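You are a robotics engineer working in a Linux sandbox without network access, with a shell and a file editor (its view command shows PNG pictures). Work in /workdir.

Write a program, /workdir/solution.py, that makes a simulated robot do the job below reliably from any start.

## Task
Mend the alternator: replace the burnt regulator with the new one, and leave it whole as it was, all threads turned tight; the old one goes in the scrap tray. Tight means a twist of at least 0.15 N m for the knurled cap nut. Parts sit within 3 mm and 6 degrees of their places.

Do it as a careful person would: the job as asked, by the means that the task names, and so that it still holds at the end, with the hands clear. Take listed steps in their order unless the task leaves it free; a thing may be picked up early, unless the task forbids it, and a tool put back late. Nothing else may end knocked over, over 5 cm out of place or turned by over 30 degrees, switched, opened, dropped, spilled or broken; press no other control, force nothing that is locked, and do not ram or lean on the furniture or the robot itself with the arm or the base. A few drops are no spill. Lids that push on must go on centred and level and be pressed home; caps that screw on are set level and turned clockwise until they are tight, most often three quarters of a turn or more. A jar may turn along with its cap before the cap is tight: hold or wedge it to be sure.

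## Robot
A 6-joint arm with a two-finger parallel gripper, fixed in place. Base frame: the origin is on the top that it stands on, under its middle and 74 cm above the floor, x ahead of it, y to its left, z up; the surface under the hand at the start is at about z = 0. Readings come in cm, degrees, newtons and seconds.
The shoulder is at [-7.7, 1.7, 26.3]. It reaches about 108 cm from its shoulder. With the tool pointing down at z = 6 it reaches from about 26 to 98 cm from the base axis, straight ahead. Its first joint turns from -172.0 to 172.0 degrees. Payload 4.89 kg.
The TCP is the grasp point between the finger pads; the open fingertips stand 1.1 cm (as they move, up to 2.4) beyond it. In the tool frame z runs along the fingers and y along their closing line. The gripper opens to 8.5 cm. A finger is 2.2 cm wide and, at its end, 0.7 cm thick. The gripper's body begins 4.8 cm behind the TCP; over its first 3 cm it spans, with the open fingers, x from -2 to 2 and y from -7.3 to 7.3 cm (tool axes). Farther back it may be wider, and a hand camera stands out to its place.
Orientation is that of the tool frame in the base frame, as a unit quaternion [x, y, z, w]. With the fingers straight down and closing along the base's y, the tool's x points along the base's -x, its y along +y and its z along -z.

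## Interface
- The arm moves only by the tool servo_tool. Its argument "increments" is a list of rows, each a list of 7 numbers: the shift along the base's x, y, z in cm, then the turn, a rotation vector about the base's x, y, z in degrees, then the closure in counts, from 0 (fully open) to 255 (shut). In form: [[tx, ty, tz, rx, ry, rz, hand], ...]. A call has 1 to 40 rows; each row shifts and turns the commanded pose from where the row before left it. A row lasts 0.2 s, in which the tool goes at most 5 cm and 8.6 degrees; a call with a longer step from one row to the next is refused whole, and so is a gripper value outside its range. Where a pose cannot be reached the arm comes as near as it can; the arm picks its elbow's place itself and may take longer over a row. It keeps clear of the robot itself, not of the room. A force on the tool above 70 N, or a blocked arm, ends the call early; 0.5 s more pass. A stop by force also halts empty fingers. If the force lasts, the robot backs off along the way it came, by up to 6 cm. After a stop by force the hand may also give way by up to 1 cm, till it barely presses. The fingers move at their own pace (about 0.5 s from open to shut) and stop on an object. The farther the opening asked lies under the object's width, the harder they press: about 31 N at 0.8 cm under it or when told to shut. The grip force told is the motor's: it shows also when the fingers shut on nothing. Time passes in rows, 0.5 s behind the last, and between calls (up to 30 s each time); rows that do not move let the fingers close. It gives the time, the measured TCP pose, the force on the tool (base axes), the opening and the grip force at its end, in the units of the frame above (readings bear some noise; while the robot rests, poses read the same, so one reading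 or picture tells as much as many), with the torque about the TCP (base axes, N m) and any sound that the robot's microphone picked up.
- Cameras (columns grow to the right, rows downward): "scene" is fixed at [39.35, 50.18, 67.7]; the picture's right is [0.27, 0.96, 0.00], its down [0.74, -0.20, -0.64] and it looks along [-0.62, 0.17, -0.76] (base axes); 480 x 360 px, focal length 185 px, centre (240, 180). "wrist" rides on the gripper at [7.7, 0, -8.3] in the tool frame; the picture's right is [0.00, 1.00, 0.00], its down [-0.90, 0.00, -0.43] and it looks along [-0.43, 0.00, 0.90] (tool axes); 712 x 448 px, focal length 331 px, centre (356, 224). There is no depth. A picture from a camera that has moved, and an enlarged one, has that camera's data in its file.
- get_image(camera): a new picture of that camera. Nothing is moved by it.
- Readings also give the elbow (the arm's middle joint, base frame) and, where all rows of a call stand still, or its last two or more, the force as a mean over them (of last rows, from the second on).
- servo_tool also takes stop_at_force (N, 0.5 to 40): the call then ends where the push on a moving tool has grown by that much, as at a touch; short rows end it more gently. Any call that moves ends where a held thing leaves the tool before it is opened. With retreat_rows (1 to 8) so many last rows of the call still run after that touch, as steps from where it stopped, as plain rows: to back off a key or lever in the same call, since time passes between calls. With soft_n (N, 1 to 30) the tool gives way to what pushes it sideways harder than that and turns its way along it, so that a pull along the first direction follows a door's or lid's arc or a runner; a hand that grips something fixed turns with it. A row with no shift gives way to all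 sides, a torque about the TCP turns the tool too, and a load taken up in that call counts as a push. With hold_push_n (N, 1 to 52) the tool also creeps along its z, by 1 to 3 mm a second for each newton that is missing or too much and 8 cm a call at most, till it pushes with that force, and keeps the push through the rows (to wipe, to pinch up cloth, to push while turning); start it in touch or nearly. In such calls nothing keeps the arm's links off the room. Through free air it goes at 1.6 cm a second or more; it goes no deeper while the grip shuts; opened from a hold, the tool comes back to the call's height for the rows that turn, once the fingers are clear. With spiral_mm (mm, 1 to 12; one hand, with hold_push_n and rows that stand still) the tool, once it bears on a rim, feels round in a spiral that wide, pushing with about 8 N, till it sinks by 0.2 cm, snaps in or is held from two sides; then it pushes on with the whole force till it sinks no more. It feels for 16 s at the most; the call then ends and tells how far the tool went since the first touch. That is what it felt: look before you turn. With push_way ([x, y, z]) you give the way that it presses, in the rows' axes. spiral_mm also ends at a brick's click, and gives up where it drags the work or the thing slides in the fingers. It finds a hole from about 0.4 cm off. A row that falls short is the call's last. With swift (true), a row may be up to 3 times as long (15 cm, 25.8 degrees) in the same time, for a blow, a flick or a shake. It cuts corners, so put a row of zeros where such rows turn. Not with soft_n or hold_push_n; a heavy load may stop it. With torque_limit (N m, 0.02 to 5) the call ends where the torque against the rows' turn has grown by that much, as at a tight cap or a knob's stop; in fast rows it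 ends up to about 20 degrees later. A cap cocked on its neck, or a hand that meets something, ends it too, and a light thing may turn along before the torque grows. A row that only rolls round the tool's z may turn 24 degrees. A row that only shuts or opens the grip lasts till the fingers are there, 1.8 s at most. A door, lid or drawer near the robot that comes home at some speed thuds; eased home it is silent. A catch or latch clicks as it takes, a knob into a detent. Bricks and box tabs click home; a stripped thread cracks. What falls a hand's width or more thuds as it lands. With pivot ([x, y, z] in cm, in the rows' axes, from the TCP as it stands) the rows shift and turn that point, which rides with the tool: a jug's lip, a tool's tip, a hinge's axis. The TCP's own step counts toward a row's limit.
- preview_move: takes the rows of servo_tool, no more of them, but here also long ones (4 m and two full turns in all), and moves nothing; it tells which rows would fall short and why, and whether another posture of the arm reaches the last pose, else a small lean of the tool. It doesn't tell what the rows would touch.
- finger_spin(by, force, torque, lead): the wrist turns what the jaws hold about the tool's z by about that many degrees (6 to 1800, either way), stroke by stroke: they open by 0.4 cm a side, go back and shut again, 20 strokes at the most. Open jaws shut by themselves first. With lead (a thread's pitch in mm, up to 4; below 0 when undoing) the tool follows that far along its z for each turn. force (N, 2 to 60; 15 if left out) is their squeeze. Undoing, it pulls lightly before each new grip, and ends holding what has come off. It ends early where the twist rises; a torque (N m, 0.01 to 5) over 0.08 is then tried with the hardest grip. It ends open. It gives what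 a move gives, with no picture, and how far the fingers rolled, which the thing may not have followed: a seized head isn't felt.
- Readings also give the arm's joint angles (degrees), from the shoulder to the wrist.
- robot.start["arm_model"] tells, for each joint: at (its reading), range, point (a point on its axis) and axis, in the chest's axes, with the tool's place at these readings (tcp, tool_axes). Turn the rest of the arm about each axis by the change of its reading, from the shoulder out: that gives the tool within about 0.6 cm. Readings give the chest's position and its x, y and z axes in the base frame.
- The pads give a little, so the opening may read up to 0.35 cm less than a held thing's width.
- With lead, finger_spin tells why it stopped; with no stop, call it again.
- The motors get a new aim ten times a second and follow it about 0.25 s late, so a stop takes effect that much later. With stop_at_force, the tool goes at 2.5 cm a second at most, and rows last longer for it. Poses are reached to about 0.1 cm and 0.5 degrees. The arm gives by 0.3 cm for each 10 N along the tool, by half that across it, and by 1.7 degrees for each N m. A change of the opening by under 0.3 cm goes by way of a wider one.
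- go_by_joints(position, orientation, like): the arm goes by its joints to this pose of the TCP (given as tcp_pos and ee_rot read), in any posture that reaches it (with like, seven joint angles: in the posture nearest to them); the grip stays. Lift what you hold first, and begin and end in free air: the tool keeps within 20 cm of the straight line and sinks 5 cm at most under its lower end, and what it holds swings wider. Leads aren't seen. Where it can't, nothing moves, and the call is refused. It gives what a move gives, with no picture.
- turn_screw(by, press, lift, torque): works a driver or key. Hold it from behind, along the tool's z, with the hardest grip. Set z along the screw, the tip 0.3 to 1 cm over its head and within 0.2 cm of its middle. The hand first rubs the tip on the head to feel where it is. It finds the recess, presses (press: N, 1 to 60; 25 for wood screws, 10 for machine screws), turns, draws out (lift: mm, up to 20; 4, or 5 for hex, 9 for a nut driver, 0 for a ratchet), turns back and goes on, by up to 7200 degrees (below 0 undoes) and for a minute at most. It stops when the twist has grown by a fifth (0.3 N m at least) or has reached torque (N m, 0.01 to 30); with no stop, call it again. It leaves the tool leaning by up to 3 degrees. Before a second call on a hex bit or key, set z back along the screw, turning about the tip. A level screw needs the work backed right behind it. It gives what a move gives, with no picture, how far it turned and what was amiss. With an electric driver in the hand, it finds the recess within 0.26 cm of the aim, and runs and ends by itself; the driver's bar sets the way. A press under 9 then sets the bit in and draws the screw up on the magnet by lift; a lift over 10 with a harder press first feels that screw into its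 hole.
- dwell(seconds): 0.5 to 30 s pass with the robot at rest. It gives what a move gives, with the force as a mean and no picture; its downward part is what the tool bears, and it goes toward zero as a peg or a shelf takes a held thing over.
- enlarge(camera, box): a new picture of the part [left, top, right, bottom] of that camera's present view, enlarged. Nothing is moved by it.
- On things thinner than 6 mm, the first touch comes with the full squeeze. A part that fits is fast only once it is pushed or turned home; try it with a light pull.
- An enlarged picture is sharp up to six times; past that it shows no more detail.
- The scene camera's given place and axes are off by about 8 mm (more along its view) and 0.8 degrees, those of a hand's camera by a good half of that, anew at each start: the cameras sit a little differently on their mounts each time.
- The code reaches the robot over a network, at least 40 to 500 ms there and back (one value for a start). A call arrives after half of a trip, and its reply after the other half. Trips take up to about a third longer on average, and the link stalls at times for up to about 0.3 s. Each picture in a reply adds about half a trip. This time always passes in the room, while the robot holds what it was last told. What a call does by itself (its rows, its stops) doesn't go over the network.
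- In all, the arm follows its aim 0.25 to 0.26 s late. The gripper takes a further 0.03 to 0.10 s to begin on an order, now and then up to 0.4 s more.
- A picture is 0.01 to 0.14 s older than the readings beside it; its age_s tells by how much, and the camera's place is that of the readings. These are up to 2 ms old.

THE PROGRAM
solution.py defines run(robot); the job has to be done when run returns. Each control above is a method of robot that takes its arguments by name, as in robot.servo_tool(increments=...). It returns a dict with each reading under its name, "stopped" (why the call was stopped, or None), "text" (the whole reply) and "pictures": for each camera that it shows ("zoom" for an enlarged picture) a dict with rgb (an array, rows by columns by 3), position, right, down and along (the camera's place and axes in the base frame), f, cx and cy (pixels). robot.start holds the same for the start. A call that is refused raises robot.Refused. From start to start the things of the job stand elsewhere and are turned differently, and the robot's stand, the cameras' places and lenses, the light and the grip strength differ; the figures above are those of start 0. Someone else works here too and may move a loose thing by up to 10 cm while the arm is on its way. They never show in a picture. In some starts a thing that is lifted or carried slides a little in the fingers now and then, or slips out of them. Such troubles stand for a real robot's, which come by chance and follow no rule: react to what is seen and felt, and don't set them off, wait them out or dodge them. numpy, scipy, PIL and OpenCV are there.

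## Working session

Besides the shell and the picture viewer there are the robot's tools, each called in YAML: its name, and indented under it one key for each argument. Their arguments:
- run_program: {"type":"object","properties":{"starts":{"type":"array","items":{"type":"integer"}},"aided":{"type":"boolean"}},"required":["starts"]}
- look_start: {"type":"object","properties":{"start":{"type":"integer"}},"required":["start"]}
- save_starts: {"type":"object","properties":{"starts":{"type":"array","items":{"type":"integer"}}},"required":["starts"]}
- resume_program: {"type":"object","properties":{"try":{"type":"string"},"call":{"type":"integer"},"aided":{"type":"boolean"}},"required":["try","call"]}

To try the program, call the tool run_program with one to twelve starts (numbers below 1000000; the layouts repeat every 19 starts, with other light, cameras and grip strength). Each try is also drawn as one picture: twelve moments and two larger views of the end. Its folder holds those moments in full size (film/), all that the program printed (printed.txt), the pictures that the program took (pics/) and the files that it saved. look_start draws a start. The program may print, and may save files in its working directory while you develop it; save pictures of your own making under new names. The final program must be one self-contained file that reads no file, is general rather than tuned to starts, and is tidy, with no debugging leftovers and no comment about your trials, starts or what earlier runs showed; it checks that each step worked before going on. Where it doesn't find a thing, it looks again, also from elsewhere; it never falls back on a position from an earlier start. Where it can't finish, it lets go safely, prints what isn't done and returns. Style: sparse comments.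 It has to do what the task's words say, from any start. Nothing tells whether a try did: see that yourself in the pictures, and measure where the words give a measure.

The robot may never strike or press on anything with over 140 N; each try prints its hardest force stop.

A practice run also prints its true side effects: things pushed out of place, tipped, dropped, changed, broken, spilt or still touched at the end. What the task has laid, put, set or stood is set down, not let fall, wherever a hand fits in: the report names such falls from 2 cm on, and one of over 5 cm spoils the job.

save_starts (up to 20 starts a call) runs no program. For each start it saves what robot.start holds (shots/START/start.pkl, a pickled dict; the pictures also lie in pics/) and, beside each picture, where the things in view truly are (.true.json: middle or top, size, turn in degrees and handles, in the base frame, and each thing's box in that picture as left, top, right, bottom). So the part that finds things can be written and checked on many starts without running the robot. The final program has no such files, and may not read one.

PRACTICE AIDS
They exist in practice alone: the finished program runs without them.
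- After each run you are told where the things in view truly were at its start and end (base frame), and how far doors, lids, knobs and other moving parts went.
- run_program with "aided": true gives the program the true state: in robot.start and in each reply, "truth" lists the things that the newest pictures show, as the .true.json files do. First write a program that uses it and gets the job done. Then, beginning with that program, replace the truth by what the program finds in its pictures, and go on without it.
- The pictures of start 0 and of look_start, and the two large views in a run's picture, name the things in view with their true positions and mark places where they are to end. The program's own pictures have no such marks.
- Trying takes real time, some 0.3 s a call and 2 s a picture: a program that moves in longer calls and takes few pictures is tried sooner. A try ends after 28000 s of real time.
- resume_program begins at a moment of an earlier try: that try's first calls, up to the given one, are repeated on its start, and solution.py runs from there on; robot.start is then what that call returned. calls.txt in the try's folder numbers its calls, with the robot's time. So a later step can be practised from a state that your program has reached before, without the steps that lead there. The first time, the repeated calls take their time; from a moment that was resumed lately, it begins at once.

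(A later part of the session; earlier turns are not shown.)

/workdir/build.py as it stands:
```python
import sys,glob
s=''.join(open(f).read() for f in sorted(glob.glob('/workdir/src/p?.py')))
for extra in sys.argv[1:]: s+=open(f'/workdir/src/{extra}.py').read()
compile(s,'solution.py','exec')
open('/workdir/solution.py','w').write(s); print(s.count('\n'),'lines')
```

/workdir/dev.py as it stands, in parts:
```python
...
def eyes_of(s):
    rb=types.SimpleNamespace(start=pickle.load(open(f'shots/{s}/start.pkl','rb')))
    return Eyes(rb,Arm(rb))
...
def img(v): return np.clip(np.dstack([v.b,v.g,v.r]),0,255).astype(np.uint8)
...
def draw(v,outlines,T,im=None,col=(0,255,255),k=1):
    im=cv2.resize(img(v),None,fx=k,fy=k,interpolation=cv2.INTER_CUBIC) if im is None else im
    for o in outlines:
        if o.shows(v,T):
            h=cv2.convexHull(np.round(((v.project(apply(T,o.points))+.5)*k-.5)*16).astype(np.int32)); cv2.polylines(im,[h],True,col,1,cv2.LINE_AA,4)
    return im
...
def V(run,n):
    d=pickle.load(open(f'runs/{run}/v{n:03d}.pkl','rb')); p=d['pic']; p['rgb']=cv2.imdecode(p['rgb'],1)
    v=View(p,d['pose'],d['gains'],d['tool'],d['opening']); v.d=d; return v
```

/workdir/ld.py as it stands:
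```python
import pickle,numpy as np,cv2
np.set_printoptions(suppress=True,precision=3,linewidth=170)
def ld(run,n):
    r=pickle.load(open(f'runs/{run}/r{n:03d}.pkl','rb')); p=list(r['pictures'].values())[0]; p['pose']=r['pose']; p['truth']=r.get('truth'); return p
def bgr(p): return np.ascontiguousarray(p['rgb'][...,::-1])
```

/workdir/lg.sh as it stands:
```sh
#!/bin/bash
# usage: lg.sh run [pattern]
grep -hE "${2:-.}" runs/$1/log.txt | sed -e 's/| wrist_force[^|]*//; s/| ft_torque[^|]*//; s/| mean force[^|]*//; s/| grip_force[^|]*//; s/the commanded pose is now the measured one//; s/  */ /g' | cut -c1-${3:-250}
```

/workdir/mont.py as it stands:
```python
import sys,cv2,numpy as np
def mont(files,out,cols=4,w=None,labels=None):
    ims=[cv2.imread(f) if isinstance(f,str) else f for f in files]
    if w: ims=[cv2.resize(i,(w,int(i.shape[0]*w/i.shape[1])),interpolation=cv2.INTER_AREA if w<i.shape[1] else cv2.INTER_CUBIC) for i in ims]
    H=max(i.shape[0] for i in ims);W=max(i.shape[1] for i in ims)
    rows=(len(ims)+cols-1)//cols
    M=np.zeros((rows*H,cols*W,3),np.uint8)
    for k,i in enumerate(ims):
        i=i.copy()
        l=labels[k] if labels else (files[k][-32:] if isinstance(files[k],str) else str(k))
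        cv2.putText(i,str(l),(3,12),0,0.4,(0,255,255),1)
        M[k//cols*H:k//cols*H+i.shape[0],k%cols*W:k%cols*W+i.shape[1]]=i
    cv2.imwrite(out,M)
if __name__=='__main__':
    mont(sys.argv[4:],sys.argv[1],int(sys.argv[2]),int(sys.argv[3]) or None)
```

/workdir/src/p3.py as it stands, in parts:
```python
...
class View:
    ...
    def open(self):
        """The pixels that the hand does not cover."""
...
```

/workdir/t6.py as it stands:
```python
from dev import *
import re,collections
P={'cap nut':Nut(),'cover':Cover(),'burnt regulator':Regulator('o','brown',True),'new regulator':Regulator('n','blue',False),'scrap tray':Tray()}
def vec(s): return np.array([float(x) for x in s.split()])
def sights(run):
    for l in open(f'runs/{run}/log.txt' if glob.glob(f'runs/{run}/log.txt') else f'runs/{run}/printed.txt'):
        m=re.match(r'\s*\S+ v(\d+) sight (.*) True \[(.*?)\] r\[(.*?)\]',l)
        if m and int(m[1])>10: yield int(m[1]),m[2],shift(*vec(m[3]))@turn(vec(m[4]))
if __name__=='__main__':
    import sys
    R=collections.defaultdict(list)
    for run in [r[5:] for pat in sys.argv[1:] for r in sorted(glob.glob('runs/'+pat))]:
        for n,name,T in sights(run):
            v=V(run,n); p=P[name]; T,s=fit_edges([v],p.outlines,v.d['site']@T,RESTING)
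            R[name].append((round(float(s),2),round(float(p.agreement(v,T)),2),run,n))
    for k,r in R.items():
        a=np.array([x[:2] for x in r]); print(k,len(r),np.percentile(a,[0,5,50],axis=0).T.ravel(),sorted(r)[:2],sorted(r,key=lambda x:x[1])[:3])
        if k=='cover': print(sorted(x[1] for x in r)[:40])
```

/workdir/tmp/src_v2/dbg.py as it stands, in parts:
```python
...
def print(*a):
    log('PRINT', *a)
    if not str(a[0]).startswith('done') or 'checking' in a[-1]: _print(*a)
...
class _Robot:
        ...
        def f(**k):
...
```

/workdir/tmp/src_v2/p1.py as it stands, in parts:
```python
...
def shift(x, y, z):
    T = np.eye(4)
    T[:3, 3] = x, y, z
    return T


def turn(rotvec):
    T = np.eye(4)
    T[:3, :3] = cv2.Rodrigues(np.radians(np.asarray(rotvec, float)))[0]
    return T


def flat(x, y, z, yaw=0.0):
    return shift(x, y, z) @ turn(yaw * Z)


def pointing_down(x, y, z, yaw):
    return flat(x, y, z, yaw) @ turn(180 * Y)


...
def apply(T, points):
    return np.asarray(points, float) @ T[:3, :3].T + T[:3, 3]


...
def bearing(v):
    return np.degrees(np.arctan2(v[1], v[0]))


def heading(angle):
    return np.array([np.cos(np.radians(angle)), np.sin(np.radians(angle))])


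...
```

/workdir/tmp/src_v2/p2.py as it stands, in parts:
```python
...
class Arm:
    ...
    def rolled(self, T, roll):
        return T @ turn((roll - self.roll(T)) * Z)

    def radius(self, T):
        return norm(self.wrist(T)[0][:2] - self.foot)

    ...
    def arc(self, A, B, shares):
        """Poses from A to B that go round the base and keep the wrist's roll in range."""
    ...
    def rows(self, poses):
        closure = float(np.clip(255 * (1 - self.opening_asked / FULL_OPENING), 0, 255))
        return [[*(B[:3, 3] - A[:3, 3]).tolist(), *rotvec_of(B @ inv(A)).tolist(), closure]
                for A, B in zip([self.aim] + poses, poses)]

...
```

```bash
cd /workdir && ./lg.sh 019_start16 'regul|PRINT|INJ|pinch' 200 | head -110
```

```text
 42.2 v10 sight new regulator False None [0.7, 0.87] T[11.8 -5.53 1.1 ] y-51 t0
 42.2 v10 sight new regulator True [11.57 -5.69 0. ] r[ 0. 0. -50.5] [0.75, 0.88] T[11.8 -5.53 1.1 ] y-51 t0
 42.2 PRINT done: finding the things
 238.0 INJECTED DROP cap nut tool at [-15.9 0. 21.5]
 245.2 PRINT a part slipped out of the fingers; looking again
 472.3 INJECTED DROP cap nut tool at [ 5.5 -13.5 21.5]
 478.8 PRINT a part slipped out of the fingers; looking again
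 543.5 PRINT done: taking off the cap nuts
 582.8 PRINT done: taking off the cover
 587.4 v38 sight burnt regulator True [ 0.01 -2.89 11. ] r[ 0. 0. -0.] [0.96] T[ 0. -2.61 12.1 ] y0 t0
 592.5 v39 sight burnt regulator True [-0.02 -2.9 11. ] r[ 0. 0. -0.1] [0.91] T[ 0. -2.61 12.1 ] y0 t0
 598.1 v40 hold burnt regulator [-0.1 -0.01 0.19] r[-0. 0.2 0.1] w 4.41 [0.89] at [ 0.01 -2.81 10.88] r[-0.2 -0.1 -0.2] T[ 0. -2.61 12.1 ] y0 t0
 602.2 INJECTED DROP burnt regulator tool at [ 13.8 -10.2 18.2]
 608.9 PRINT a part slipped out of the fingers; looking again
 616.2 v41 sight burnt regulator False [ 13.85 -10.1 0. ] r[ 0. 0. -19.8] [0.08] T[15.5 -5.13 1.2 ] y125 t90
 616.2 v42 sight burnt regulator False [ 13.85 -10.1 0. ] r[ 0. 0. -19.8] [0.05, 0.44, 0.46] T[15.5 -5.13 1.2 ] y125 t90
 630.0 v46 examine burnt regulator [15.6 -5. 1.1] True [14.62 -5.78 1.81] r[-94.3 49.3 -39.2] c [15.5 -5.17 1.56] [0.06, 0.53, 0.58, 0.7, 0.64, 0.46, 0.42, 0.63] T[15.5 -5.13 1.2 ] y125 t90
 630.0 pinch flaw 43.6 up [-0. -0. -1.] lean 23
 644.2 v47 sight burnt regulator False [14.62 -5.78 1.81] r[-94.3 49.3 -39.2] [0.59, 0.6, 0.39] T[15.5 -5.13 1.2 ] y125 t90
 644.2 v48 sight burnt regulator True [14.7 -5.74 1.81] r[-94.4 49. -39. ] [0.77] T[15.5 -5.13 1.2 ] y125 t90
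 650.8 PRINT the burnt regulator does not sit in the fingers as it should; looking again
 670.8 v50 hold burnt regulator [ 0.37 -0. 0.3 ] r[ 0.5 -13.4 -0.3] w 4.4 [0.42, 0.4, 0.99] at [20.11 0.21 5.98] r[ -65.8 -161. 18.7] T[20.11 0.27 4.9 ] y-44 t13
 685.8 v51 sight burnt regulator False [20.38 -0.02 0. ] r[ 0. 0. 135.4] [0.34, 0.44, 0.4] T[19.71 -0.53 1.2 ] y-50 t90
 685.8 v52 sight burnt regulator False [20.38 -0.02 0. ] r[ 0. 0. 135.4] [0.36, 0.36, 0.44, 0.06, 0.06, 0.36, 0.32] T[19.71 -0.53 1.2 ] y-50 t90
 706.4 v56 examine burnt regulator [19.7 -0.6 1.1] True [20.57 0.15 0.9 ] r[ 83.8 -38.8 -38.8] c [19.74 -0.56 0.9 ] [0.35, 0.92, 0.97, 0.5, 0.49, 1.0, 0.95, 0.6] T[19.71 -0.53 1.2 ] y-50 t90
 706.4 pinch flaw 5.0 up [0. 0. 1.] lean 36
 718.5 v57 sight burnt regulator False [20.57 0.15 0.9 ] r[ 83.8 -38.8 -38.8] [0.66] T[19.71 -0.53 1.2 ] y-50 t90
 718.5 v58 sight burnt regulator False [20.57 0.15 0.9 ] r[ 83.8 -38.8 -38.8] [0.62, 0.24, 0.04] T[19.71 -0.53 1.2 ] y-50 t90
 728.2 v59 sight burnt regulator True [20.56 0.13 0.9 ] r[ 83.8 -38.8 -38.8] [1.0] T[19.71 -0.53 1.2 ] y-50 t90
 751.1 v62 examine burnt regulator [19.7 -0.6 0.9] True [20.58 0.12 0.9 ] r[ 83.8 -38.8 -38.8] c [19.75 -0.59 0.9 ] [0.96, 1.0, 0.93, 0.63, 0.6, 0.9, 0.96, 0.49] T[19.71 -0.53 1.2 ] y-50 t90
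 751.1 pinch flaw 5.0 up [0. 0. 1.] lean 36
 763.1 v63 sight burnt regulator False [20.58 0.12 0.9 ] r[ 83.8 -38.8 -38.8] [0.67] T[19.71 -0.53 1.2 ] y-50 t90
 763.1 v64 sight burnt regulator False [20.58 0.12 0.9 ] r[ 83.8 -38.8 -38.8] [0.65] T[19.71 -0.53 1.2 ] y-50 t90
 772.7 v65 sight burnt regulator True [20.55 0.15 0.9 ] r[ 83.8 -38.8 -38.8] [1.0] T[19.71 -0.53 1.2 ] y-50 t90
 795.8 v68 examine burnt regulator [19.7 -0.6 0.9] True [18.88 -1.29 0.9 ] r[45.2 97.8 97.8] c [19.72 -0.58 0.9 ] [0.95, 0.95, 0.9, 0.62, 0.68, 0.93, 1.0, 0.54] T[19.71 -0.53 1.2 ] y-50 t90
 795.8 pinch flaw 22.4 up [0. 1. 0.] lean 18
 807.9 v69 sight burnt regulator False [18.88 -1.29 0.9 ] r[45.2 97.8 97.8] [1.0, 0.35, 0.16] T[19.71 -0.53 1.2 ] y-50 t90
 807.9 v70 sight burnt regulator False [18.88 -1.29 0.9 ] r[45.2 97.8 97.8] [1.0, 0.32, 0.21] T[19.71 -0.53 1.2 ] y-50 t90
 817.0 v71 sight burnt regulator True [18.9 -1.27 0.9 ] r[45.3 97.7 97.7] [0.99] T[19.71 -0.53 1.2 ] y-50 t90
 840.1 v74 examine burnt regulator [19.7 -0.6 0.9] True [20.58 0.16 0.9 ] r[ 83.8 -38.8 -38.8] c [19.75 -0.55 0.9 ] [1.0, 0.91, 0.96, 0.47, 0.5, 1.0, 0.94, 0.62] T[19.71 -0.53 1.2 ] y-50 t90
 840.1 pinch flaw 5.0 up [0. 0. 1.] lean 36
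 851.5 v75 sight burnt regulator False [20.58 0.16 0.9 ] r[ 83.8 -38.8 -38.8] [0.68] T[19.71 -0.53 1.2 ] y-50 t90
 851.5 v76 sight burnt regulator False [20.58 0.16 0.9 ] r[ 83.8 -38.8 -38.8] [0.69] T[19.71 -0.53 1.2 ] y-50 t90
 861.2 v77 sight burnt regulator True [20.6 0.15 0.9 ] r[ 83.8 -38.8 -38.8] [1.0] T[19.71 -0.53 1.2 ] y-50 t90
 884.3 v80 examine burnt regulator [19.8 -0.6 0.9] True [18.91 -1.27 0.9 ] r[45.1 97.9 97.9] c [19.74 -0.55 0.9 ] [0.93, 0.75, 0.94, 0.46, 0.58, 0.86, 0.76, 0.67] T[19.71 -0.53 1.2 ] y-50 t90
 884.3 pinch flaw 22.4 up [0. 1. 0.] lean 18
 895.4 v81 sight burnt regulator False [18.91 -1.27 0.9 ] r[45.1 97.9 97.9] [0.99, 0.33, 0.26] T[19.71 -0.53 1.2 ] y-50 t90
 895.4 v82 sight burnt regulator False [18.91 -1.27 0.9 ] r[45.1 97.9 97.9] [0.99, 0.33, 0.37] T[19.71 -0.53 1.2 ] y-50 t90
 904.6 v83 sight burnt regulator True [18.89 -1.28 0.9 ] r[45.3 97.7 97.7] [1.0] T[19.71 -0.53 1.2 ] y-50 t90
 927.7 v86 examine burnt regulator [19.7 -0.6 0.9] True [20.57 0.14 0.9 ] r[ 83.8 -38.7 -38.7] c [19.74 -0.57 0.9 ] [1.0, 0.91, 0.97, 0.52, 0.47, 1.0, 0.94, 0.58] T[19.71 -0.53 1.2 ] y-50 t90
 927.7 PRINT the burnt regulator does not stay where it was seen; looking again
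 939.0 v87 sight burnt regulator True [20.57 0.15 0.9 ] r[ 83.8 -38.7 -38.7] [1.0] T[19.71 -0.53 1.2 ] y-50 t90
 962.1 v90 examine burnt regulator [19.7 -0.6 0.9] True [20.57 0.16 0.9 ] r[ 83.8 -38.7 -38.7] c [19.73 -0.55 0.9 ] [0.96, 0.91, 0.96, 0.54, 0.46, 1.0, 0.94, 0.58] T[19.71 -0.53 1.2 ] y-50 t90
 962.1 pinch flaw 5.0 up [0. 0. 1.] lean 36
 974.3 v91 sight burnt regulator False [20.57 0.16 0.9 ] r[ 83.8 -38.7 -38.7] [0.66] T[19.71 -0.53 1.2 ] y-50 t90
 974.3 v92 sight burnt regulator False [20.57 0.16 0.9 ] r[ 83.8 -38.7 -38.7] [0.61, 0.08, 0.08] T[19.71 -0.53 1.2 ] y-50 t90
 984.0 v93 sight burnt regulator True [20.55 0.16 0.9 ] r[ 83.8 -38.8 -38.8] [1.0] T[19.71 -0.53 1.2 ] y-50 t90
1007.7 v96 examine burnt regulator [19.7 -0.6 0.9] True [20.56 0.14 0.9 ] r[ 83.8 -38.7 -38.7] c [19.72 -0.57 0.9 ] [0.96, 0.91, 0.96, 0.5, 0.48, 1.0, 0.94, 0.61] T[19.71 -0.53 1.2 ] y-50 t90
1007.7 pinch flaw 5.0 up [0. 0. 1.] lean 36
1018.8 v97 sight burnt regulator False [20.56 0.14 0.9 ] r[ 83.8 -38.7 -38.7] [0.67] T[19.71 -0.53 1.2 ] y-50 t90
1018.8 v98 sight burnt regulator False [20.56 0.14 0.9 ] r[ 83.8 -38.7 -38.7] [0.7, 0.0, 0.0] T[19.71 -0.53 1.2 ] y-50 t90
1028.5 v99 sight burnt regulator True [20.57 0.19 0.9 ] r[ 83.8 -38.7 -38.7] [1.0] T[19.71 -0.53 1.2 ] y-50 t90
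1054.1 v102 examine burnt regulator [19.7 -0.5 0.9] True [20.6 0.17 0.9 ] r[ 83.8 -38.7 -38.7] c [19.76 -0.54 0.9 ] [0.96, 0.91, 0.96, 0.45, 0.42, 1.0, 0.94, 0.59] T[19.71 -0.53 1.2 ] y-50 t90
1054.1 pinch flaw 5.0 up [0. 0. 1.] lean 36
1066.1 v103 sight burnt regulator False [20.6 0.17 0.9 ] r[ 83.8 -38.7 -38.7] [0.68] T[19.71 -0.53 1.2 ] y-50 t90
1066.1 v104 sight burnt regulator False [20.6 0.17 0.9 ] r[ 83.8 -38.7 -38.7] [0.76] T[19.71 -0.53 1.2 ] y-50 t90
1075.7 v105 sight burnt regulator True [20.55 0.13 0.9 ] r[ 83.8 -38.8 -38.8] [1.0] T[19.71 -0.53 1.2 ] y-50 t90
1098.9 v108 examine burnt regulator [19.7 -0.6 0.9] True [18.9 -1.28 0.9 ] r[45.2 97.8 97.8] c [19.74 -0.56 0.9 ] [0.86, 0.87, 0.83, 0.63, 0.51, 0.8, 0.86, 0.4] T[19.71 -0.53 1.2 ] y-50 t90
1098.9 pinch flaw 22.4 up [0. 1. 0.] lean 18
1110.1 v109 sight burnt regulator False [18.9 -1.28 0.9 ] r[45.2 97.8 97.8] [0.97, 0.34, 0.17] T[19.71 -0.53 1.2 ] y-50 t90
1110.1 v110 sight burnt regulator False [18.9 -1.28 0.9 ] r[45.2 97.8 97.8] [1.0, 0.32, 0.17] T[19.71 -0.53 1.2 ] y-50 t90
1119.3 v111 sight burnt regulator True [18.89 -1.24 0.9 ] r[45.2 97.7 97.7] [1.0] T[19.71 -0.53 1.2 ] y-50 t90
1142.2 v114 examine burnt regulator [19.7 -0.5 0.9] True [20.56 0.16 0.9 ] r[ 83.8 -38.9 -38.9] c [19.72 -0.55 0.9 ] [1.0, 0.91, 0.96, 0.45, 0.49, 1.0, 0.94, 0.61] T[19.71 -0.53 1.2 ] y-50 t90
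1142.2 pinch flaw 5.0 up [0. 0. 1.] lean 36
1154.2 v115 sight burnt regulator True [20.63 0.22 0.9 ] r[ 83.8 -38.9 -38.9] [0.7] T[19.71 -0.53 1.2 ] y-50 t90
1159.7 v116 hold burnt regulator [ 0.08 -0.02 0.04] r[-0.1 0. 0. ] w 4.39 [0.46] at [20.58 0.23 0.9 ] r[ 83.9 -38.9 -39. ] T[19.71 -0.53 1.2 ] y-50 t90
1184.1 v117 hold burnt regulator [ 0.07 -0.02 0.04] r[-0.1 0.1 -0. ] w 4.39 [0.97, 0.97] at [27.43 -4.84 3.63] r[ -0.1 -0.2 120. ] T[27.2 -5.04 4.8 ] y120 t0
1200.3 v118 sight burnt regulator True [27.76 -5.16 0. ] r[ 0. 0. 118.6] [0.96, 0.96, 0.84] T[27.5 -5.24 1.1 ] y119 t0
1213.7 v120 sight burnt regulator True [27.79 -5.17 0. ] r[ 0. 0. 118.6] [0.96] T[27.5 -5.24 1.1 ] y119 t0
1221.0 v121 hold burnt regulator [ 0.01 -0.01 0.06] r[-0.1 0. 0. ] w 4.42 [0.89] at [27.76 -5.08 -0. ] r[ -0. -0. 118.5] T[27.5 -5.24 1.1 ] y119 t0
1235.6 v123 hold burnt regulator [ 0.01 -0.01 0.06] r[-0.1 -0. -0. ] w 4.42 [0.95, 0.96] at [ 21.77 -15.02 4. ] r[-0.1 -0.3 54.7] T[ 21.49 -14.84 5.1 ] y55 t0
1247.4 v124 sight burnt regulator True [ 21.81 -14.99 0.4 ] r[ 0. 0. 54.7] [0.97] T[ 21.59 -14.84 1.5 ] y55 t0
1251.1 PRINT done: putting the burnt regulator in the scrap tray
1256.2 v126 sight new regulator False [11.57 -5.69 0. ] r[ 0. 0. -50.5] [0.0, 0.35, 0.38] T[17.2 -3.83 1.1 ] y-46 t0
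1256.2 v127 sight new regulator True [17. -4. 0.] r[ 0. 0. -46.] [0.0, 0.87, 0.99] T[17.2 -3.83 1.1 ] y-46 t0
1262.7 v128 sight new regulator True [17.01 -4.01 0. ] r[ 0. 0. -45.9] [0.97] T[17.2 -3.83 1.1 ] y-46 t0
1268.1 v129 hold new regulator [-0.02 -0.02 -0.02] r[-0.1 0.1 0.2] w 4.37 [0.93] at [17.05 -4.01 0.01] r[ -0.1 -0.1 -45.9] T[17.2 -3.83 1.1 ] y-46 t0
1273.8 INJECTED DROP new regulator tool at [ 3.1 -2.9 19.5]
1280.3 PRINT a part slipped out of the fingers; looking again
1286.2 v130 sight new regulator False [ 3.02 -2.8 11. ] r[ 0. 0. -7.9] [0.12] T[15.61 -0.33 1.1 ] y-171 t0
1286.2 v131 sight new regulator True [15.57 -0.07 0. ] r[ -0. -0. -170.5] [0.16, 0.9, 0.76] T[15.61 -0.33 1.1 ] y-171 t0
1306.8 v134 examine new regulator [15.6 -0.1 1.1] True [15.56 -0.06 0. ] r[ -0. 0. -170.9] c [15.56 -0.06 1.1 ] [0.98, 0.81, 0.97, 0.53, 0.48, 0.98, 0.88, 0.57] T[15.61 -0.33 1.1 ] y-171 t0
1319.1 v135 sight new regulator True [15.56 -0.06 0. ] r[ -0. 0. -171.1] [0.97] T[15.61 -0.33 1.1 ] y-171 t0
1326.2 v136 hold new regulator [-0.05 -0.01 0.03] r[ 0. -0.1 -0.1] w 4.38 [0.94] at [15.49 -0.09 0. ] r[ -0.2 0.1 -171.2] T[15.61 -0.33 1.1 ] y-171 t0
1331.9 INJECTED DROP new regulator tool at [ 2.8 -2.4 19.5]
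1340.2 PRINT a part slipped out of the fingers; looking again
1346.3 v137 sight new regulator False [ 2.8 -2.42 11. ] r[ 0. 0. -29.9] [0.06] T[ -3.41 -13.01 1.2 ] y-26 t90
1346.3 v138 sight new regulator False [ 2.8 -2.42 11. ] r[ 0. 0. -29.9] [0.19] T[ -3.41 -13.01 1.2 ] y-26 t90
1352.7 v140 sight new regulator False [ 2.8 -2.42 11. ] r[ 0. 0. -29.9] [0.13] T[ -3.41 -13.01 1.2 ] y-26 t90
1352.7 v141 sight new regulator False [ 2.8 -2.42 11. ] r[ 0. 0. -29.9] [0.16, 0.32, 0.4] T[ -3.41 -13.01 1.2 ] y-26 t90
1378.6 v145 examine new regulator [ -3.3 -13.2 1.1] True [ -2.89 -12.07 0.9 ] r[ 88.3 -20.4 -20.4] c [ -3.37 -13.06 0.9 ] [0.0, 0.83, 0.75, 0.46, 0.48, 0.77, 0.85, 0.34] T[ -3.41 -13.01 1.2 ] y-26 t90
1378.6 pinch flaw 21.8 up [0. 1. 0.] lean 0
1388.8 v146 sight new regulator False [ -2.89 -12.07 0.9 ] r[ 88.3 -20.4 -20.4] [0.35, 0.2, 0.18] T[ -3.41 -13.01 1.2 ] y-26 t90
1388.8 v147 sight new regulator False [ -2.89 -12.07 0.9 ] r[ 88.3 -20.4 -20.4] [0.43, 0.28, 0.19] T[ -3.41 -13.01 1.2 ] y-26 t90
1396.5 v148 sight new regulator True [ -2.88 -12.07 0.9 ] r[ 88.3 -20.5 -20.5] [1.0] T[ -3.41 -13.01 1.2 ] y-26 t90
1413.3 v151 examine new regulator [ -3.4 -13.1 0.9] True [ -2.89 -12.06 0.9 ] r[ 88.3 -20.4 -20.4] c [ -3.37 -13.05 0.9 ] [0.69, 0.69, 0.64, 0.52, 0.47, 0.77, 0.83, 0.24] T[ -3.41 -13.01 1.2 ] y-26 t9
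1413.3 pinch flaw 21.8 up [0. 1. 0.] lean 0
1423.9 v152 sight new regulator False [ -2.89 -12.06 0.9 ] r[ 88.3 -20.4 -20.4] [0.34, 0.17, 0.15] T[ -3.41 -13.01 1.2 ] y-26 t90
1423.9 v153 sight new regulator False [ -2.89 -12.06 0.9 ] r[ 88.3 -20.4 -20.4] [0.43, 0.27, 0.31] T[ -3.41 -13.01 1.2 ] y-26 t90
1430.7 v154 sight new regulator True [ -2.88 -12.06 0.9 ] r[ 88.3 -20.5 -20.5] [1.0] T[ -3.41 -13.01 1.2 ] y-26 t90
```

```bash
cd /workdir && ./lg.sh 019_start15 . 200 | tail -n +51 | head -60; cat > t12.py <<'E'
from t6 import *
import sys
def show(cases,cols=3):
    ims=[]
    for run,n,k in cases:
        v=V(run,n); im=img(v)
        if k is not None:
            p=[P['cap nut'],P['cap nut'],P['cover'],P['scrap tray'],P['burnt regulator'],P['new regulator']][k]
            T=v.d['poses'][k] if v.d['held']!=k else v.tool@v.d['hold']
            im=draw(v,p.outlines,T); im[~v.open]//=2
        im=cv2.resize(im,(534,336),interpolation=cv2.INTER_AREA); cv2.putText(im,f'{run} {n}',(5,15),0,0.5,(255,255,255)); ims.append(im)
    ims+=[ims[0]*0]*(-len(ims)%cols)
    cv2.imwrite('tmp/a.png',np.vstack([np.hstack(ims[i:i+cols]) for i in range(0,len(ims),cols)]))
if __name__=='__main__':
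  show([('019_start14',61,5),('019_start14',65,5),('019_start14',70,5),('019_start16',57,4),('019_start16',69,4),('019_start16',146,5),('019_start16',44,None),('019_start16',45,None),('019_start16',47,4)])
E
python3 t12.py
```

```text
 424.6 v47 hold cap nut [-0.31 0.01 -0.03] r[-0.2 -0.1 0.3] w 2.19 [0.98, 0.99] at [-10.48 19.58 4.53] r[ 62.5 -64.7 -1.6] T[-11.19 18.9 4.7 ] y133 t88
 430.2 lower left -0.12 off [-0.05 -0.12 0.08] r[-0.2 -0. -0.1] F [-0.1, -0.6, 2.6] touch True
 436.6 v48 sight cap nut True [-10.61 19.41 1.06] r[ 63.3 -64. -0.5] [0.97] T[-11.19 18.9 1.1 ] y134 t90
 436.6 pinch flaw 21.8 up [0.5 0.87 0. ] lean 15
 440.8 v49 sight cap nut True [-10.61 19.45 1.06] r[ 63.8 -63.5 0.2] [0.84] T[-11.19 18.9 1.1 ] y134 t90
 446.3 v50 hold cap nut [-0.06 0.02 -0.02] r[ 0. -0.2 -0.1] w 2.19 [1.0] at [-10.58 19.42 1.07] r[ 64.1 -63.2 0.5] T[-11.19 18.8 1.1 ] y134 t90
 452.0 v51 hold cap nut [-0.05 0.03 -0.02] r[ 0. -0.2 -0.1] w 2.19 [1.0, 0.99] at [-11.17 19.81 4.46] r[ 89.2 -19.6 27.9] T[-11.09 19. 4.5 ] y-176 t90
 457.0 lower left 0.01 off [-0.01 0.02 0.17] r[0.3 0.1 0.2] F [0.2, -0.2, -0.2] touch True
 462.6 v52 sight cap nut True [-11.07 19.64 1.06] r[ 88.9 -20. 27.2] [0.95] T[-10.99 18.9 1.1 ] y-175 t90
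 462.6 pinch flaw 21.8 up [0.71 0.71 0. ] lean 15
 466.9 v53 sight cap nut True [-11.05 19.7 1.06] r[ 88.7 -20.7 26.5] [0.81] T[-10.99 18.9 1.1 ] y-175 t90
 471.6 v54 hold cap nut [-0.09 0.03 0.05] r[ 0.1 -0.1 -0. ] w 2.19 [1.0] at [-11. 19.76 1.05] r[ 88.7 -20.7 26.5] T[-10.89 18.9 1.2 ] y-176 t89
 477.3 v55 hold cap nut [-0.07 0.02 0.05] r[ 0.1 -0.1 -0. ] w 2.19 [0.97, 1.0] at [-11.61 19.41 4.59] r[99.3 7.8 75.5] T[-10.89 18.9 4.7 ] y-126 t89
 482.7 lower left -0.10 off [-0.06 -0.08 0.02] r[-0.2 -0.1 -0.2] F [-0.2, -0.1, -0.8] touch True
 488.6 v56 sight cap nut True [-11.58 19.4 1.06] r[99.5 8.3 76.2] [0.79] T[-10.89 19. 1.1 ] y-126 t90
 488.6 pinch flaw 21.8 up [0.87 0.5 0. ] lean 15
 493.5 v57 sight cap nut True [-11.59 19.43 1.06] r[99.3 6.9 75.1] [0.94] T[-10.89 19. 1.1 ] y-126 t90
 499.7 v58 hold cap nut [-0. 0.03 0.01] r[ 0.2 -0.3 -0.2] w 2.21 [0.99] at [-11.66 19.37 1.09] r[99.3 6.9 75.1] T[-10.99 18.9 1.1 ] y-127 t90
 508.4 v59 hold cap nut [0.01 0.03 0.01] r[ 0.2 -0.3 -0.2] w 2.21 [1.0, 1.0] at [-10.34 18.66 4.46] r[ 2.2 -93.3 -44.5] T[-10.99 19. 4.5 ] y63 t90
 513.3 lower left 0.04 off [0.02 0.05 0.03] r[ 0. -0. 0.1] F [-0.7, 0.7, -0.1] touch True
 518.9 v60 sight cap nut True [-10.27 18.77 1.06] r[ 2.1 -93.1 -44.8] [0.81] T[-10.99 19.1 1.1 ] y63 t90
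 518.9 pinch flaw 21.8 up [0.87 0.5 0. ] lean 0
 522.6 v61 sight cap nut True [-10.24 18.77 1.06] r[ 2.8 -93. -44. ] [0.81] T[-10.99 19.1 1.1 ] y63 t90
 527.2 v62 hold cap nut [-0.21 0.02 0.06] r[ 0.1 -0.1 -0.3] w 2.2 [0.99] at [-10. 18.85 1.05] r[ 3.3 -92.9 -43.6] T[-10.89 19.2 1.2 ] y61 t87
 532.9 v63 hold cap nut [-0.15 0. -0.04] r[ 0.1 0.6 -0.3] w 2.2 [0.89, 1.0] at [-10.29 19.32 4.69] r[ 40.5 -79.7 -4.9] T[-10.99 19. 4.8 ] y111 t87
 538.1 lower left -0.01 off [-0. -0.01 0.02] r[ 0.3 0.1 -0.2] F [0.3, -0.3, -0.7] touch True
 543.8 v64 sight cap nut True [-10.62 19.9 1.06] r[ 39.9 -80.7 -5.8] [0.97, 0.47] T[-11.39 19.6 1.1 ] y113 t90
 543.8 pinch flaw 21.8 up [0.87 0.5 0. ] lean 0
 547.5 v65 sight cap nut True [-10.56 19.91 1.06] r[ 40.1 -80.6 -5.6] [0.92] T[-11.39 19.6 1.1 ] y113 t90
 553.6 v66 hold cap nut [-0.16 0.02 -0.01] r[ 0.1 -0.1 -0.1] w 2.15 [0.96] at [-10.53 20.14 1.06] r[ 40.2 -80.7 -5.7] T[-11.39 19.8 1.2 ] y114 t90
 558.6 v67 hold cap nut [-0.16 0.04 -0.01] r[ 0.1 -0.1 -0.1] w 2.15 [0.97, 1.0] at [-10.89 19.77 4.58] r[ 71.7 -57.1 33.6] T[-11.09 18.9 4.7 ] y164 t90
 564.2 lower left -0.10 off [-0.12 -0. 0.07] r[-0.1 0. -0. ] F [0.4, -0.1, 0.7] touch True
 569.8 v68 sight cap nut True [-10.89 19.68 1.06] r[ 72.4 -56.5 34.4] [0.98] T[-11.09 18.9 1.1 ] y164 t90
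 569.8 pinch flaw 4.4 up [0. 0. 1.] lean 54
 578.6 v69 sight cap nut True [-10.78 19.73 1.06] r[ 73.1 -55.8 35.4] [0.81] T[-11.09 18.9 1.1 ] y164 t90
 584.9 v70 hold cap nut [-0.13 0.01 0.02] r[-0.2 0.1 0.2] w 2.13 [1.0] at [-10.76 19.7 1.03] r[ 72.8 -56.1 35. ] T[-10.99 18.9 1.1 ] y164 t90
 594.4 v71 hold cap nut [-0.14 0.01 0.02] r[-0.2 0.2 0.2] w 2.13 [1.0, 1.0] at [-10.1 17.4 3.54] r[ 0.1 -0.1 -145.6] T[-10.08 17.3 4.4 ] y-14 t1
 599.5 lower left 0.07 off [-0.07 -0.06 0.07] r[ 0. -0. 0.1] F [0.0, -0.2, 0.0] touch True
 602.0 PRINT stopped: the cap nut could not be brought to its place
not done: taking off the cap nuts, taking off the cover, putting the burnt regulator in the scrap tray, fitting the new regulator, fitting the cover, tightening the cap nuts, checking the scrap tray
 604.6 > servo_tool {} tcp_pos: [-1.14, 34.9, 18.79] | gripper_width: 4.79 | out of reach, approached as far as the arm can: row 6 (row 6: the arm would meet the robot's body; short by 1.0 cm and 0.0 
 606.3 END cpu 11
```

View /workdir/tmp/a.png

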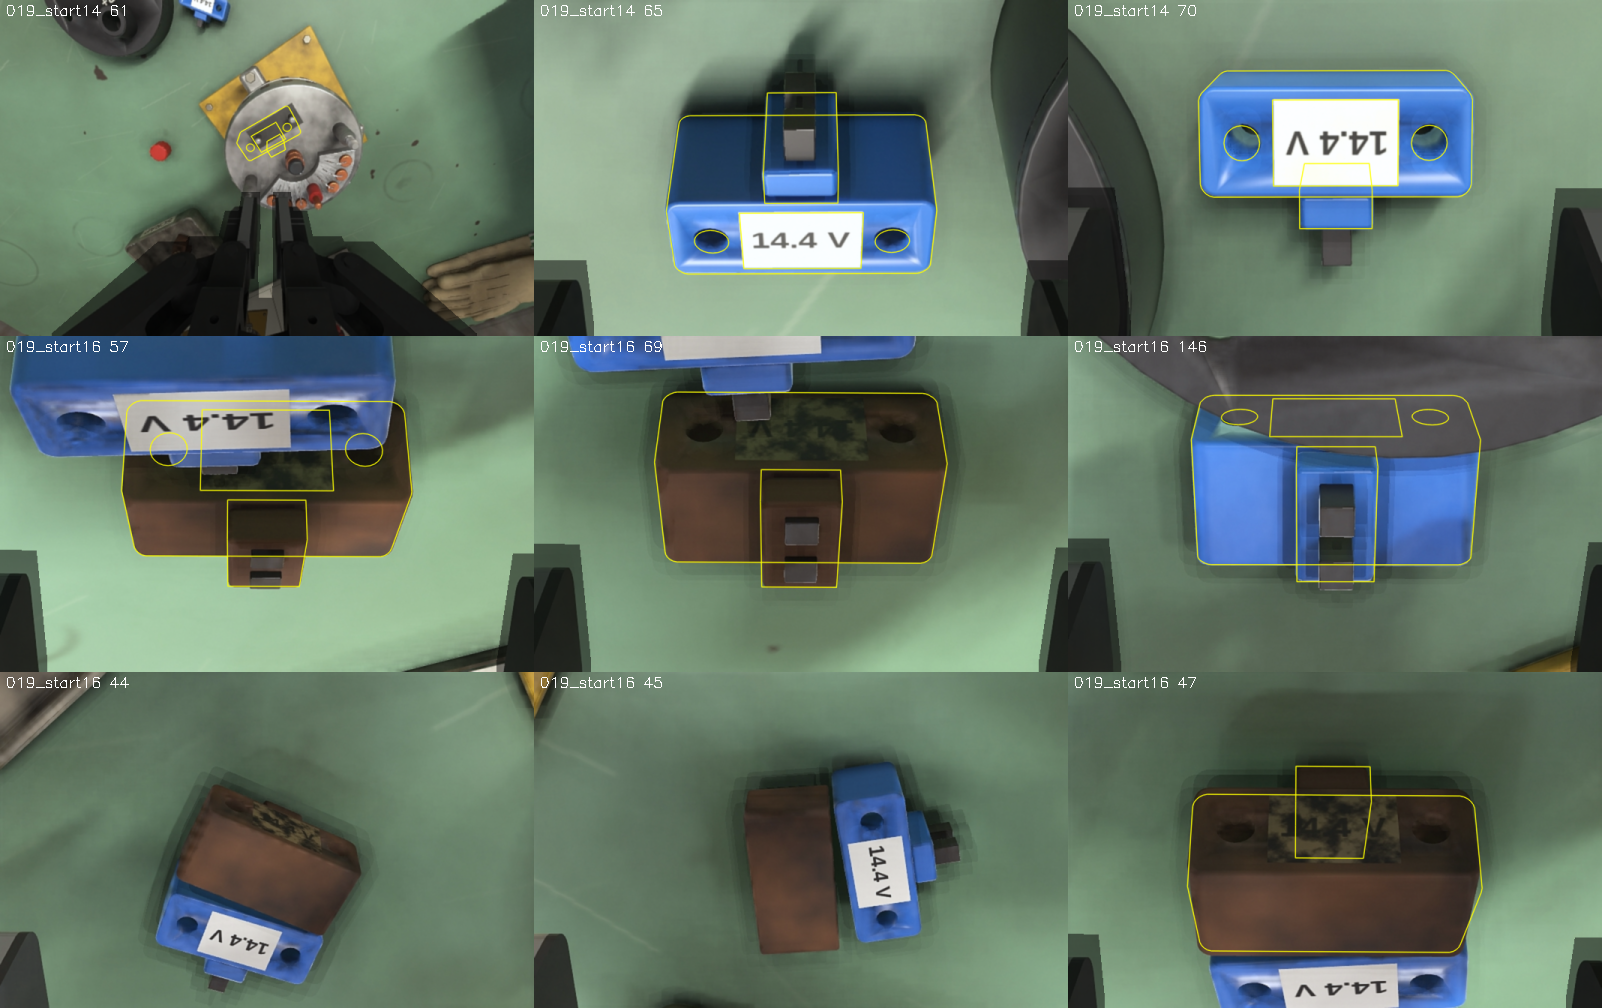

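```bash
cd /workdir && for r in runs/01[1-9]*; do f=$r/log.txt; [ -f $f ] || f=$r/printed.txt; n=$(grep -c 'slipped out' $f); i=$(grep -c INJECTED $f); h=$(grep -c ' hold ' $f); echo $r slips $n inj $i holds $h; done; grep -h -B2 -A4 'left the tool' runs/01[1-7]*/log.txt runs/01[1-4]*/printed.txt | cut -c1-330 | head -60
```

```text
runs/011_start3 slips 0 inj 0 holds 0
runs/012_start3 slips 0 inj 0 holds 17
runs/012_start4 slips 1 inj 0 holds 18
runs/012_start6 slips 0 inj 0 holds 20
runs/013_start0 slips 0 inj 0 holds 45
runs/013_start1 slips 0 inj 0 holds 40
runs/013_start12 slips 0 inj 0 holds 35
runs/013_start7 slips 0 inj 0 holds 40
runs/014_start2 slips 0 inj 0 holds 0
runs/014_start8 slips 0 inj 0 holds 0
runs/015_start2 slips 0 inj 0 holds 0
runs/015_start8 slips 0 inj 0 holds 0
runs/015_start9 slips 0 inj 0 holds 0
runs/016_start10 slips 0 inj 0 holds 0
runs/016_start11 slips 0 inj 0 holds 0
runs/016_start13 slips 0 inj 0 holds 0
runs/017_start10 slips 0 inj 0 holds 16
runs/017_start11 slips 0 inj 0 holds 16
runs/017_start13 slips 0 inj 0 holds 16
runs/018_start14 slips 5 inj 5 holds 49
runs/018_start15 slips 6 inj 6 holds 34
runs/018_start16 slips 3 inj 3 holds 23
runs/018_start17 slips 1 inj 1 holds 3
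runs/019_start14 slips 5 inj 5 holds 13
runs/019_start15 slips 1 inj 1 holds 21
runs/019_start16 slips 5 inj 5 holds 16
runs/019_start18 slips 7 inj 7 holds 37
1051.3 v102 sight burnt regulator True [17.27  9.98  0.02] r[-0.2 -0.  15.1] [0.93] T[17.17 10.23  1.1 ] y15 t0
1058.6 v103 hold burnt regulator [0.06 0.01 0.03] r[ 0.2  0.1 -0.2] w 4.4 [0.94] at [17.26 10.01  0.05] r[-0.3 -0.  15.2] T[17.17 10.23  1.1 ] y15 t0
1061.0    > servo_tool {} tcp_pos: [46.54, 37.32, 5.62] | wrist_force: [0.6, -0.3, 0.8] | ft_torque: [0.03, 0.02, -0.01] | gripper_width: 0.0 | grip_force: 24.0 | stopped in row 1: the held thing left the tool; the commanded pose is now the measured one
1062.1 PRINT the arm was stopped on its way
1071.1 v104 sight burnt regulator True [16.76 10.07  0.01] r[-0.1 -0.  20.3] [0.12, 1.0, 0.76] T[16.68 10.3   1.1 ] y20 t0
1076.2 v105 sight burnt regulator True [16.76 10.05  0.01] r[-0.2 -0.  20.4] [0.91] T[16.68 10.3   1.1 ] y20 t0
1083.5 v106 hold burnt regulator [-0.02  0.01 -0.07] r[0.1 0.2 0. ] w 4.41 [0.9] at [16.72 10.06  0.01] r[ 0.3  0.2 20.3] T[16.68 10.3   1.1 ] y20 t0
--
 669.8 v40 sight cover True [ -6.82 -18.89  -0.01] r[-0.  -0.5  1.4] [0.98] [ -6.8  -18.91   2.7 ] y2 t0
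 676.3 v41 hold cover [ 0.03 -0.01  0.05] r[ 0.1 -0.1  0.1] w 2.39 [0.95] at [ -6.81 -18.87   0.01] r[ 0.  -0.5  1.4] [ -6.8  -18.81   2.7 ] y2 t0
 680.4    > servo_tool {} tcp_pos: [7.67, -45.02, 22.77] | wrist_force: [-1.0, -0.8, 0.2] | ft_torque: [0.0, -0.01, 0.0] | gripper_width: 0.03 | grip_force: 33.1 | stopped in row 8: the held thing left the tool; the commanded pose is now the measured one
a part slipped out of the fingers; looking again
 694.5 v42 sight cover True [ -6.66 -20.28   0.05] r[ 0.1 -0.1  2.5] [0.12, 0.98, 0.95] [ -6.6  -20.31   2.7 ] y3 t0
 701.8 v43 sight cover True [ -6.65 -20.37   0.05] r[ 0.1 -0.4  2.2] [0.99] [ -6.6  -20.31   2.7 ] y3 t0
 710.7 v44 hold cover [-0.06 -0.01  0.  ] r[ 0.   0.2 -1.4] w 2.42 [0.89] at [ -6.66 -20.3    0.06] r[ 0.1 -0.5  3.3] [ -6.6  -20.31   2.7 ] y3 t0
```

```bash
cd /workdir && grep -h "meet the robot" runs/01[789]*/log.txt | grep -v preview | cut -c1-420 | head; grep -h "preview:" runs/01[789]*/log.txt | sed 's/.*preview: //; s/[0-9.]\+/N/g' | sort | uniq -c | sort -rn | head; cat > src/x4.py <<'E'

def run(robot):
    arm = Arm(robot); b = bearing(arm.aim[:2, 3] - arm.foot); print('foot', arm.foot, arm.hand_length, arm.side_step, arm.wrist_length)
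    out = np.r_[heading(b), 0]; tan = np.r_[heading(b + 90), 0]
    for name, lean in (('down', 0 * Z), ('in50', 50 * tan), ('out50', -50 * tan), ('in30', 30 * tan), ('out30', -30 * tan), ('side+45', 45 * out), ('side-45', -45 * out)):
        for z in (3, 18, 30):
            line = []
            for roll in (-165, -90, 0, 90, 165):
                lo, hi = 20, 62
                for _ in range(5):
                    r = (lo + hi) / 2
                    T = arm.rolled(shift(*(arm.foot + r * heading(b)), z) @ turn(lean) @ pointing_down(0, 0, 0, 0), roll)
                    try: ok = not robot.preview_move(increments=arm.rows(arm.arc(arm.aim, T, np.linspace(.25, 1, 4)))).get('would fall short')
                    except robot.Refused: ok = False
                    lo, hi = (lo, r) if ok else (r, hi)
                T = arm.rolled(shift(*(arm.foot + hi * heading(b)), z) @ turn(lean) @ pointing_down(0, 0, 0, 0), roll)
                line.append('%2.0f(w%2.0f)' % (hi, arm.radius(T)))
            print(name, z, 'zdir.out %.1f' % (T[:3, 2] @ out), *line)
E
python3 build.py x4
```

```text
 303.0    > servo_tool {} tcp_pos: [16.67, 25.1, 32.01] | wrist_force: [0.1, 0.1, 0.5] | ft_torque: [0.0, 0.0, 0.01] | gripper_width: 3.76 | grip_force: 0.1 | out of reach, approached as far as the arm can: row 19 (row 19: the arm would meet the robot's body; short by 2.7 cm and 2.0 degrees)
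 292.3    > servo_tool {} tcp_pos: [-14.99, 34.11, 30.17] | wrist_force: [0.3, -0.1, 0.2] | ft_torque: [0.01, -0.02, -0.02] | gripper_width: 3.83 | grip_force: 0.0 | out of reach, approached as far as the arm can: row 13 (row 13: the arm would meet the robot's body; short by 0.6 cm and 4.0 degrees)
 296.5    > servo_tool {} tcp_pos: [-15.0, 34.11, 30.16] | wrist_force: [0.1, -0.7, -1.0] | ft_torque: [-0.03, -0.03, 0.01] | gripper_width: 4.79 | grip_force: 0.2 | out of reach, approached as far as the arm can: row 2 (row 2: the arm would meet the robot's body; short by 0.4 cm and 0.0 degrees)
 604.6    > servo_tool {} tcp_pos: [-1.14, 34.9, 18.79] | wrist_force: [-0.2, 0.0, -1.0] | ft_torque: [-0.02, 0.0, -0.01] | gripper_width: 4.79 | grip_force: 0.1 | out of reach, approached as far as the arm can: row 6 (row 6: the arm would meet the robot's body; short by 1.0 cm and 0.0 degrees)
     35 row N (row N: the arm would meet the robot's body; short by N cm and N degrees; no clear posture reaches 
     34 row N, N (row N: the arm would meet the robot's body; short by N cm and N degrees; no clear posture reache
     25 row N, N, N (row N: the arm would meet the robot's body; short by N cm and N degrees; another posture of 
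     15 row N, N, N (row N: the arm would meet the robot's body; short by N cm and N degrees; another posture of t
     11 row N, N, N, N (row N: the arm would meet the robot's body; short by N cm and N degrees; no clear posture
      7 row N (row N: joint N at its end (N is at the shoulder); short by N cm and N degrees; no clear posture rea
      6 row N, N, N, N (row N: the arm would meet the robot's body; short by N cm and N degrees; another posture o
      5 row N (row N: joint N at its end (N is at the shoulder); short by N cm and N degrees; no clear posture re
      4 row N (row N: the arm would meet the robot's body; short by N cm and N degrees; no clear posture reaches t
      4 row N (row N: joint N at its end (N is at the shoulder); short by N cm and N degrees; no clear posture r
1508 lines
```

run_program:
  starts: [15]
  aided: true

```text
start 15: the program ran to its end; ended at 37 s after 525 calls; force stops 0; side effects: none; picture: runs/020_start15/film.png
truly, at the start (base frame, cm): regulator middle [19.1, 61.1, 1.1], turned -20.0 degrees; alternator cover middle [11.5, 47.0, 13.7], turned 90.0 degrees; knurled cap nut middle [11.5, 42.8, 14.9], turned 90.0 degrees; knurled cap nut middle [11.5, 51.2, 14.9], turned 90.0 degrees; alt scrap top [8.0, 65.3, 0.4], turned 64.0 degrees; scrap tray middle [8.0, 65.3, 1.4], turned 64.0 degrees
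truly, at the end (base frame, cm): regulator middle [19.1, 61.1, 1.1], turned -20.0 degrees; alternator cover middle [11.5, 47.0, 13.7], turned 90.0 degrees; knurled cap nut middle [11.5, 42.8, 14.9], turned 90.0 degrees; knurled cap nut middle [11.5, 51.2, 14.9], turned 90.0 degrees; alt scrap top [8.0, 65.3, 0.4], turned 64.0 degrees; scrap tray middle [8.0, 65.3, 1.4], turned 64.0 degrees
foot [6. 0.] 24.209999999999997 13.406724000000004 10.002557999999995
down 3 zdir.out 0.0 29(w29) 29(w29) 29(w29) 29(w29) 29(w29)
down 18 zdir.out 0.0 32(w32) 32(w32) 32(w32) 32(w32) 32(w32)
down 30 zdir.out 0.0 38(w38) 38(w38) 38(w38) 38(w38) 38(w38)
in50 3 zdir.out -0.8 21(w40) 21(w40) 21(w40) 21(w40) 21(w40)
in50 18 zdir.out -0.8 21(w40) 21(w40) 21(w40) 21(w40) 21(w40)
in50 30 zdir.out -0.8 21(w40) 21(w40) 21(w40) 21(w40) 21(w40)
out50 3 zdir.out 0.8 50(w32) 52(w33) 52(w33) 52(w33) 52(w33)
out50 18 zdir.out 0.8 44(w25) 45(w26) 45(w26) 45(w26) 45(w26)
out50 30 zdir.out 0.8 46(w28) 46(w28) 46(w28) 46(w28) 46(w28)
in30 3 zdir.out -0.5 21(w33) 21(w33) 21(w33) 21(w33) 21(w33)
in30 18 zdir.out -0.5 21(w33) 21(w33) 21(w33) 21(w33) 21(w33)
in30 30 zdir.out -0.5 25(w37) 25(w37) 25(w37) 25(w37) 25(w37)
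out30 3 zdir.out 0.5 40(w28) 40(w28) 41(w29) 41(w29) 40(w28)
out30 18 zdir.out 0.5 37(w25) 37(w25) 37(w25) 37(w25) 37(w25)
out30 30 zdir.out 0.5 45(w33) 45(w33) 45(w33) 45(w33) 46(w34)
side+45 3 zdir.out 0.0 23(w28) 21(w27) 23(w28) 21(w27) 21(w27)
side+45 18 zdir.out 0.0 23(w28) 24(w29) 23(w28) 24(w29) 21(w27)
side+45 30 zdir.out 0.0 24(w29) 23(w28) 24(w29) 21(w27) 23(w28)
side-45 3 zdir.out -0.0 23(w28) 23(w28) 23(w28) 23(w28) 23(w28)
side-45 18 zdir.out -0.0 21(w27) 23(w28) 23(w28) 21(w27) 23(w28)
side-45 30 zdir.out 0.0 28(w33) 29(w34) 28(w33) 28(w33) 29(w34)
```

```bash
cd /workdir && cat > t13.py <<'E'
from dev import *
import json
for s in sorted(int(x.split('/')[1]) for x in glob.glob('shots/*/start.pkl')):
    e=eyes_of(s)
    tr=json.load(open(glob.glob(f'shots/{s}/**/*scene*.true.json',recursive=True)[0]))
    tr=tr if isinstance(tr,list) else tr.get('things',tr)
    c=[t for t in tr if 'cover' in t['name']][0]
    site=flat(*c['centre'][:2],0,c['yaw']); f=e.arm.foot
    print(s,f.round(1),c['centre'],c['yaw'],norm(apply(site,[[0,0,0],[-4.2,0,0],[4.2,0,0],[0,3.1,0],[0,-2.9,0]])[:,:2]-f,axis=1).round(1),[ (t['name'],round(norm(t['centre'][:2]-f))) for t in tr if t['name'] in('regulator','scrap tray')])
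E
python3 t13.py; cat > src/x4.py <<'E'

def run(robot):
    arm = Arm(robot); b0 = bearing(arm.aim[:2, 3] - arm.foot)
    for b in (b0, b0-40, b0 + 40, 0):
        line = []
        for z in (3, 8, 12, 16, 18, 20, 22, 24, 26, 28, 30, 32, 34, 36, 40):
            lo, hi = 20, 52
            for _ in range(7):
                r = (lo + hi) / 2
                T = arm.rolled(shift(*(arm.foot + r * heading(b)), z) @ pointing_down(0, 0, 0, 0), 90)
                try: ok = not robot.preview_move(increments=arm.rows(arm.arc(arm.aim, T, np.linspace(.25, 1, 4)))).get('would fall short')
                except robot.Refused: ok = False
                lo, hi = (lo, r) if ok else (r, hi)
            line.append('%d:%.1f' % (z, hi))
        print(round(b), *line)
E
python3 build.py x4
```

```text
0 [6. 0.] [21.5, 52.0, 13.7] 90.0 [54.3 50.3 58.3 53.5 55.2] [('regulator', 65)]
1 [ 6. -0.] [37.8, 21.6, 13.7] 45.0 [38.4 34.3 42.6 38.  39.1] [('regulator', 52)]
2 [6. 0.] [16.5, 52.0, 13.7] 90.0 [53.  48.9 57.2 52.5 53.7] [('regulator', 68), ('scrap tray', 77)]
3 [6. 0.] [16.5, 47.0, 13.7] 90.0 [48.2 44.1 52.3 47.6 48.9] [('regulator', 62)]
4 [ 6. -0.] [23.5, -52.0, 13.7] -90.0 [54.9 50.9 58.9 55.9 54. ] [('regulator', 68)]
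5 [6. 0.] [21.5, 52.0, 13.7] 90.0 [54.3 50.3 58.3 53.5 55.2] [('regulator', 80)]
6 [6. 0.] [37.0, -21.5, 13.7] 0.0 [37.7 34.4 41.3 36.1 39.5] [('regulator', 52), ('scrap tray', 53)]
7 [ 6. -0.] [53.4, -20.2, 13.7] -45.0 [51.5 47.7 55.4 52.8 50.5] [('regulator', 68)]
8 [6. 0.] [52.0, -16.5, 13.7] 0.0 [48.9 44.9 52.8 47.9 49.9] [('regulator', 39), ('scrap tray', 73)]
9 [6. 0.] [11.5, 52.0, 13.7] 90.0 [52.3 48.1 56.5 52.1 52.7] [('regulator', 67)]
10 [6. 0.] [11.5, 47.0, 13.7] 90.0 [47.3 43.2 51.5 47.1 47.7] [('regulator', 72)]
11 [ 6. -0.] [37.0, -21.5, 13.7] 0.0 [37.7 34.4 41.3 36.1 39.5] [('regulator', 52), ('scrap tray', 65)]
12 [ 6. -0.] [41.4, 18.0, 13.7] 45.0 [39.7 35.8 43.7 38.9 40.7] [('regulator', 56)]
13 [6. 0.] [11.5, 47.0, 13.7] 90.0 [47.3 43.2 51.5 47.1 47.7] [('regulator', 59)]
14 [6. 0.] [37.0, -21.5, 13.7] 0.0 [37.7 34.4 41.2 36.  39.4] [('regulator', 67), ('scrap tray', 56)]
15 [6. 0.] [11.5, 47.0, 13.7] 90.0 [47.3 43.2 51.5 47.1 47.7] [('regulator', 62), ('scrap tray', 65)]
16 [ 6. -0.] [23.5, -52.0, 13.7] -90.0 [54.8 50.9 58.8 55.9 54. ] [('regulator', 65)]
17 [ 6. -0.] [16.5, 52.0, 13.7] 90.0 [53.1 49.  57.2 52.5 53.7] [('regulator', 65), ('scrap tray', 77)]
18 [6. 0.] [16.5, 47.0, 13.7] 90.0 [48.2 44.1 52.3 47.6 48.9] [('regulator', 73), ('scrap tray', 65)]
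1505 lines
```

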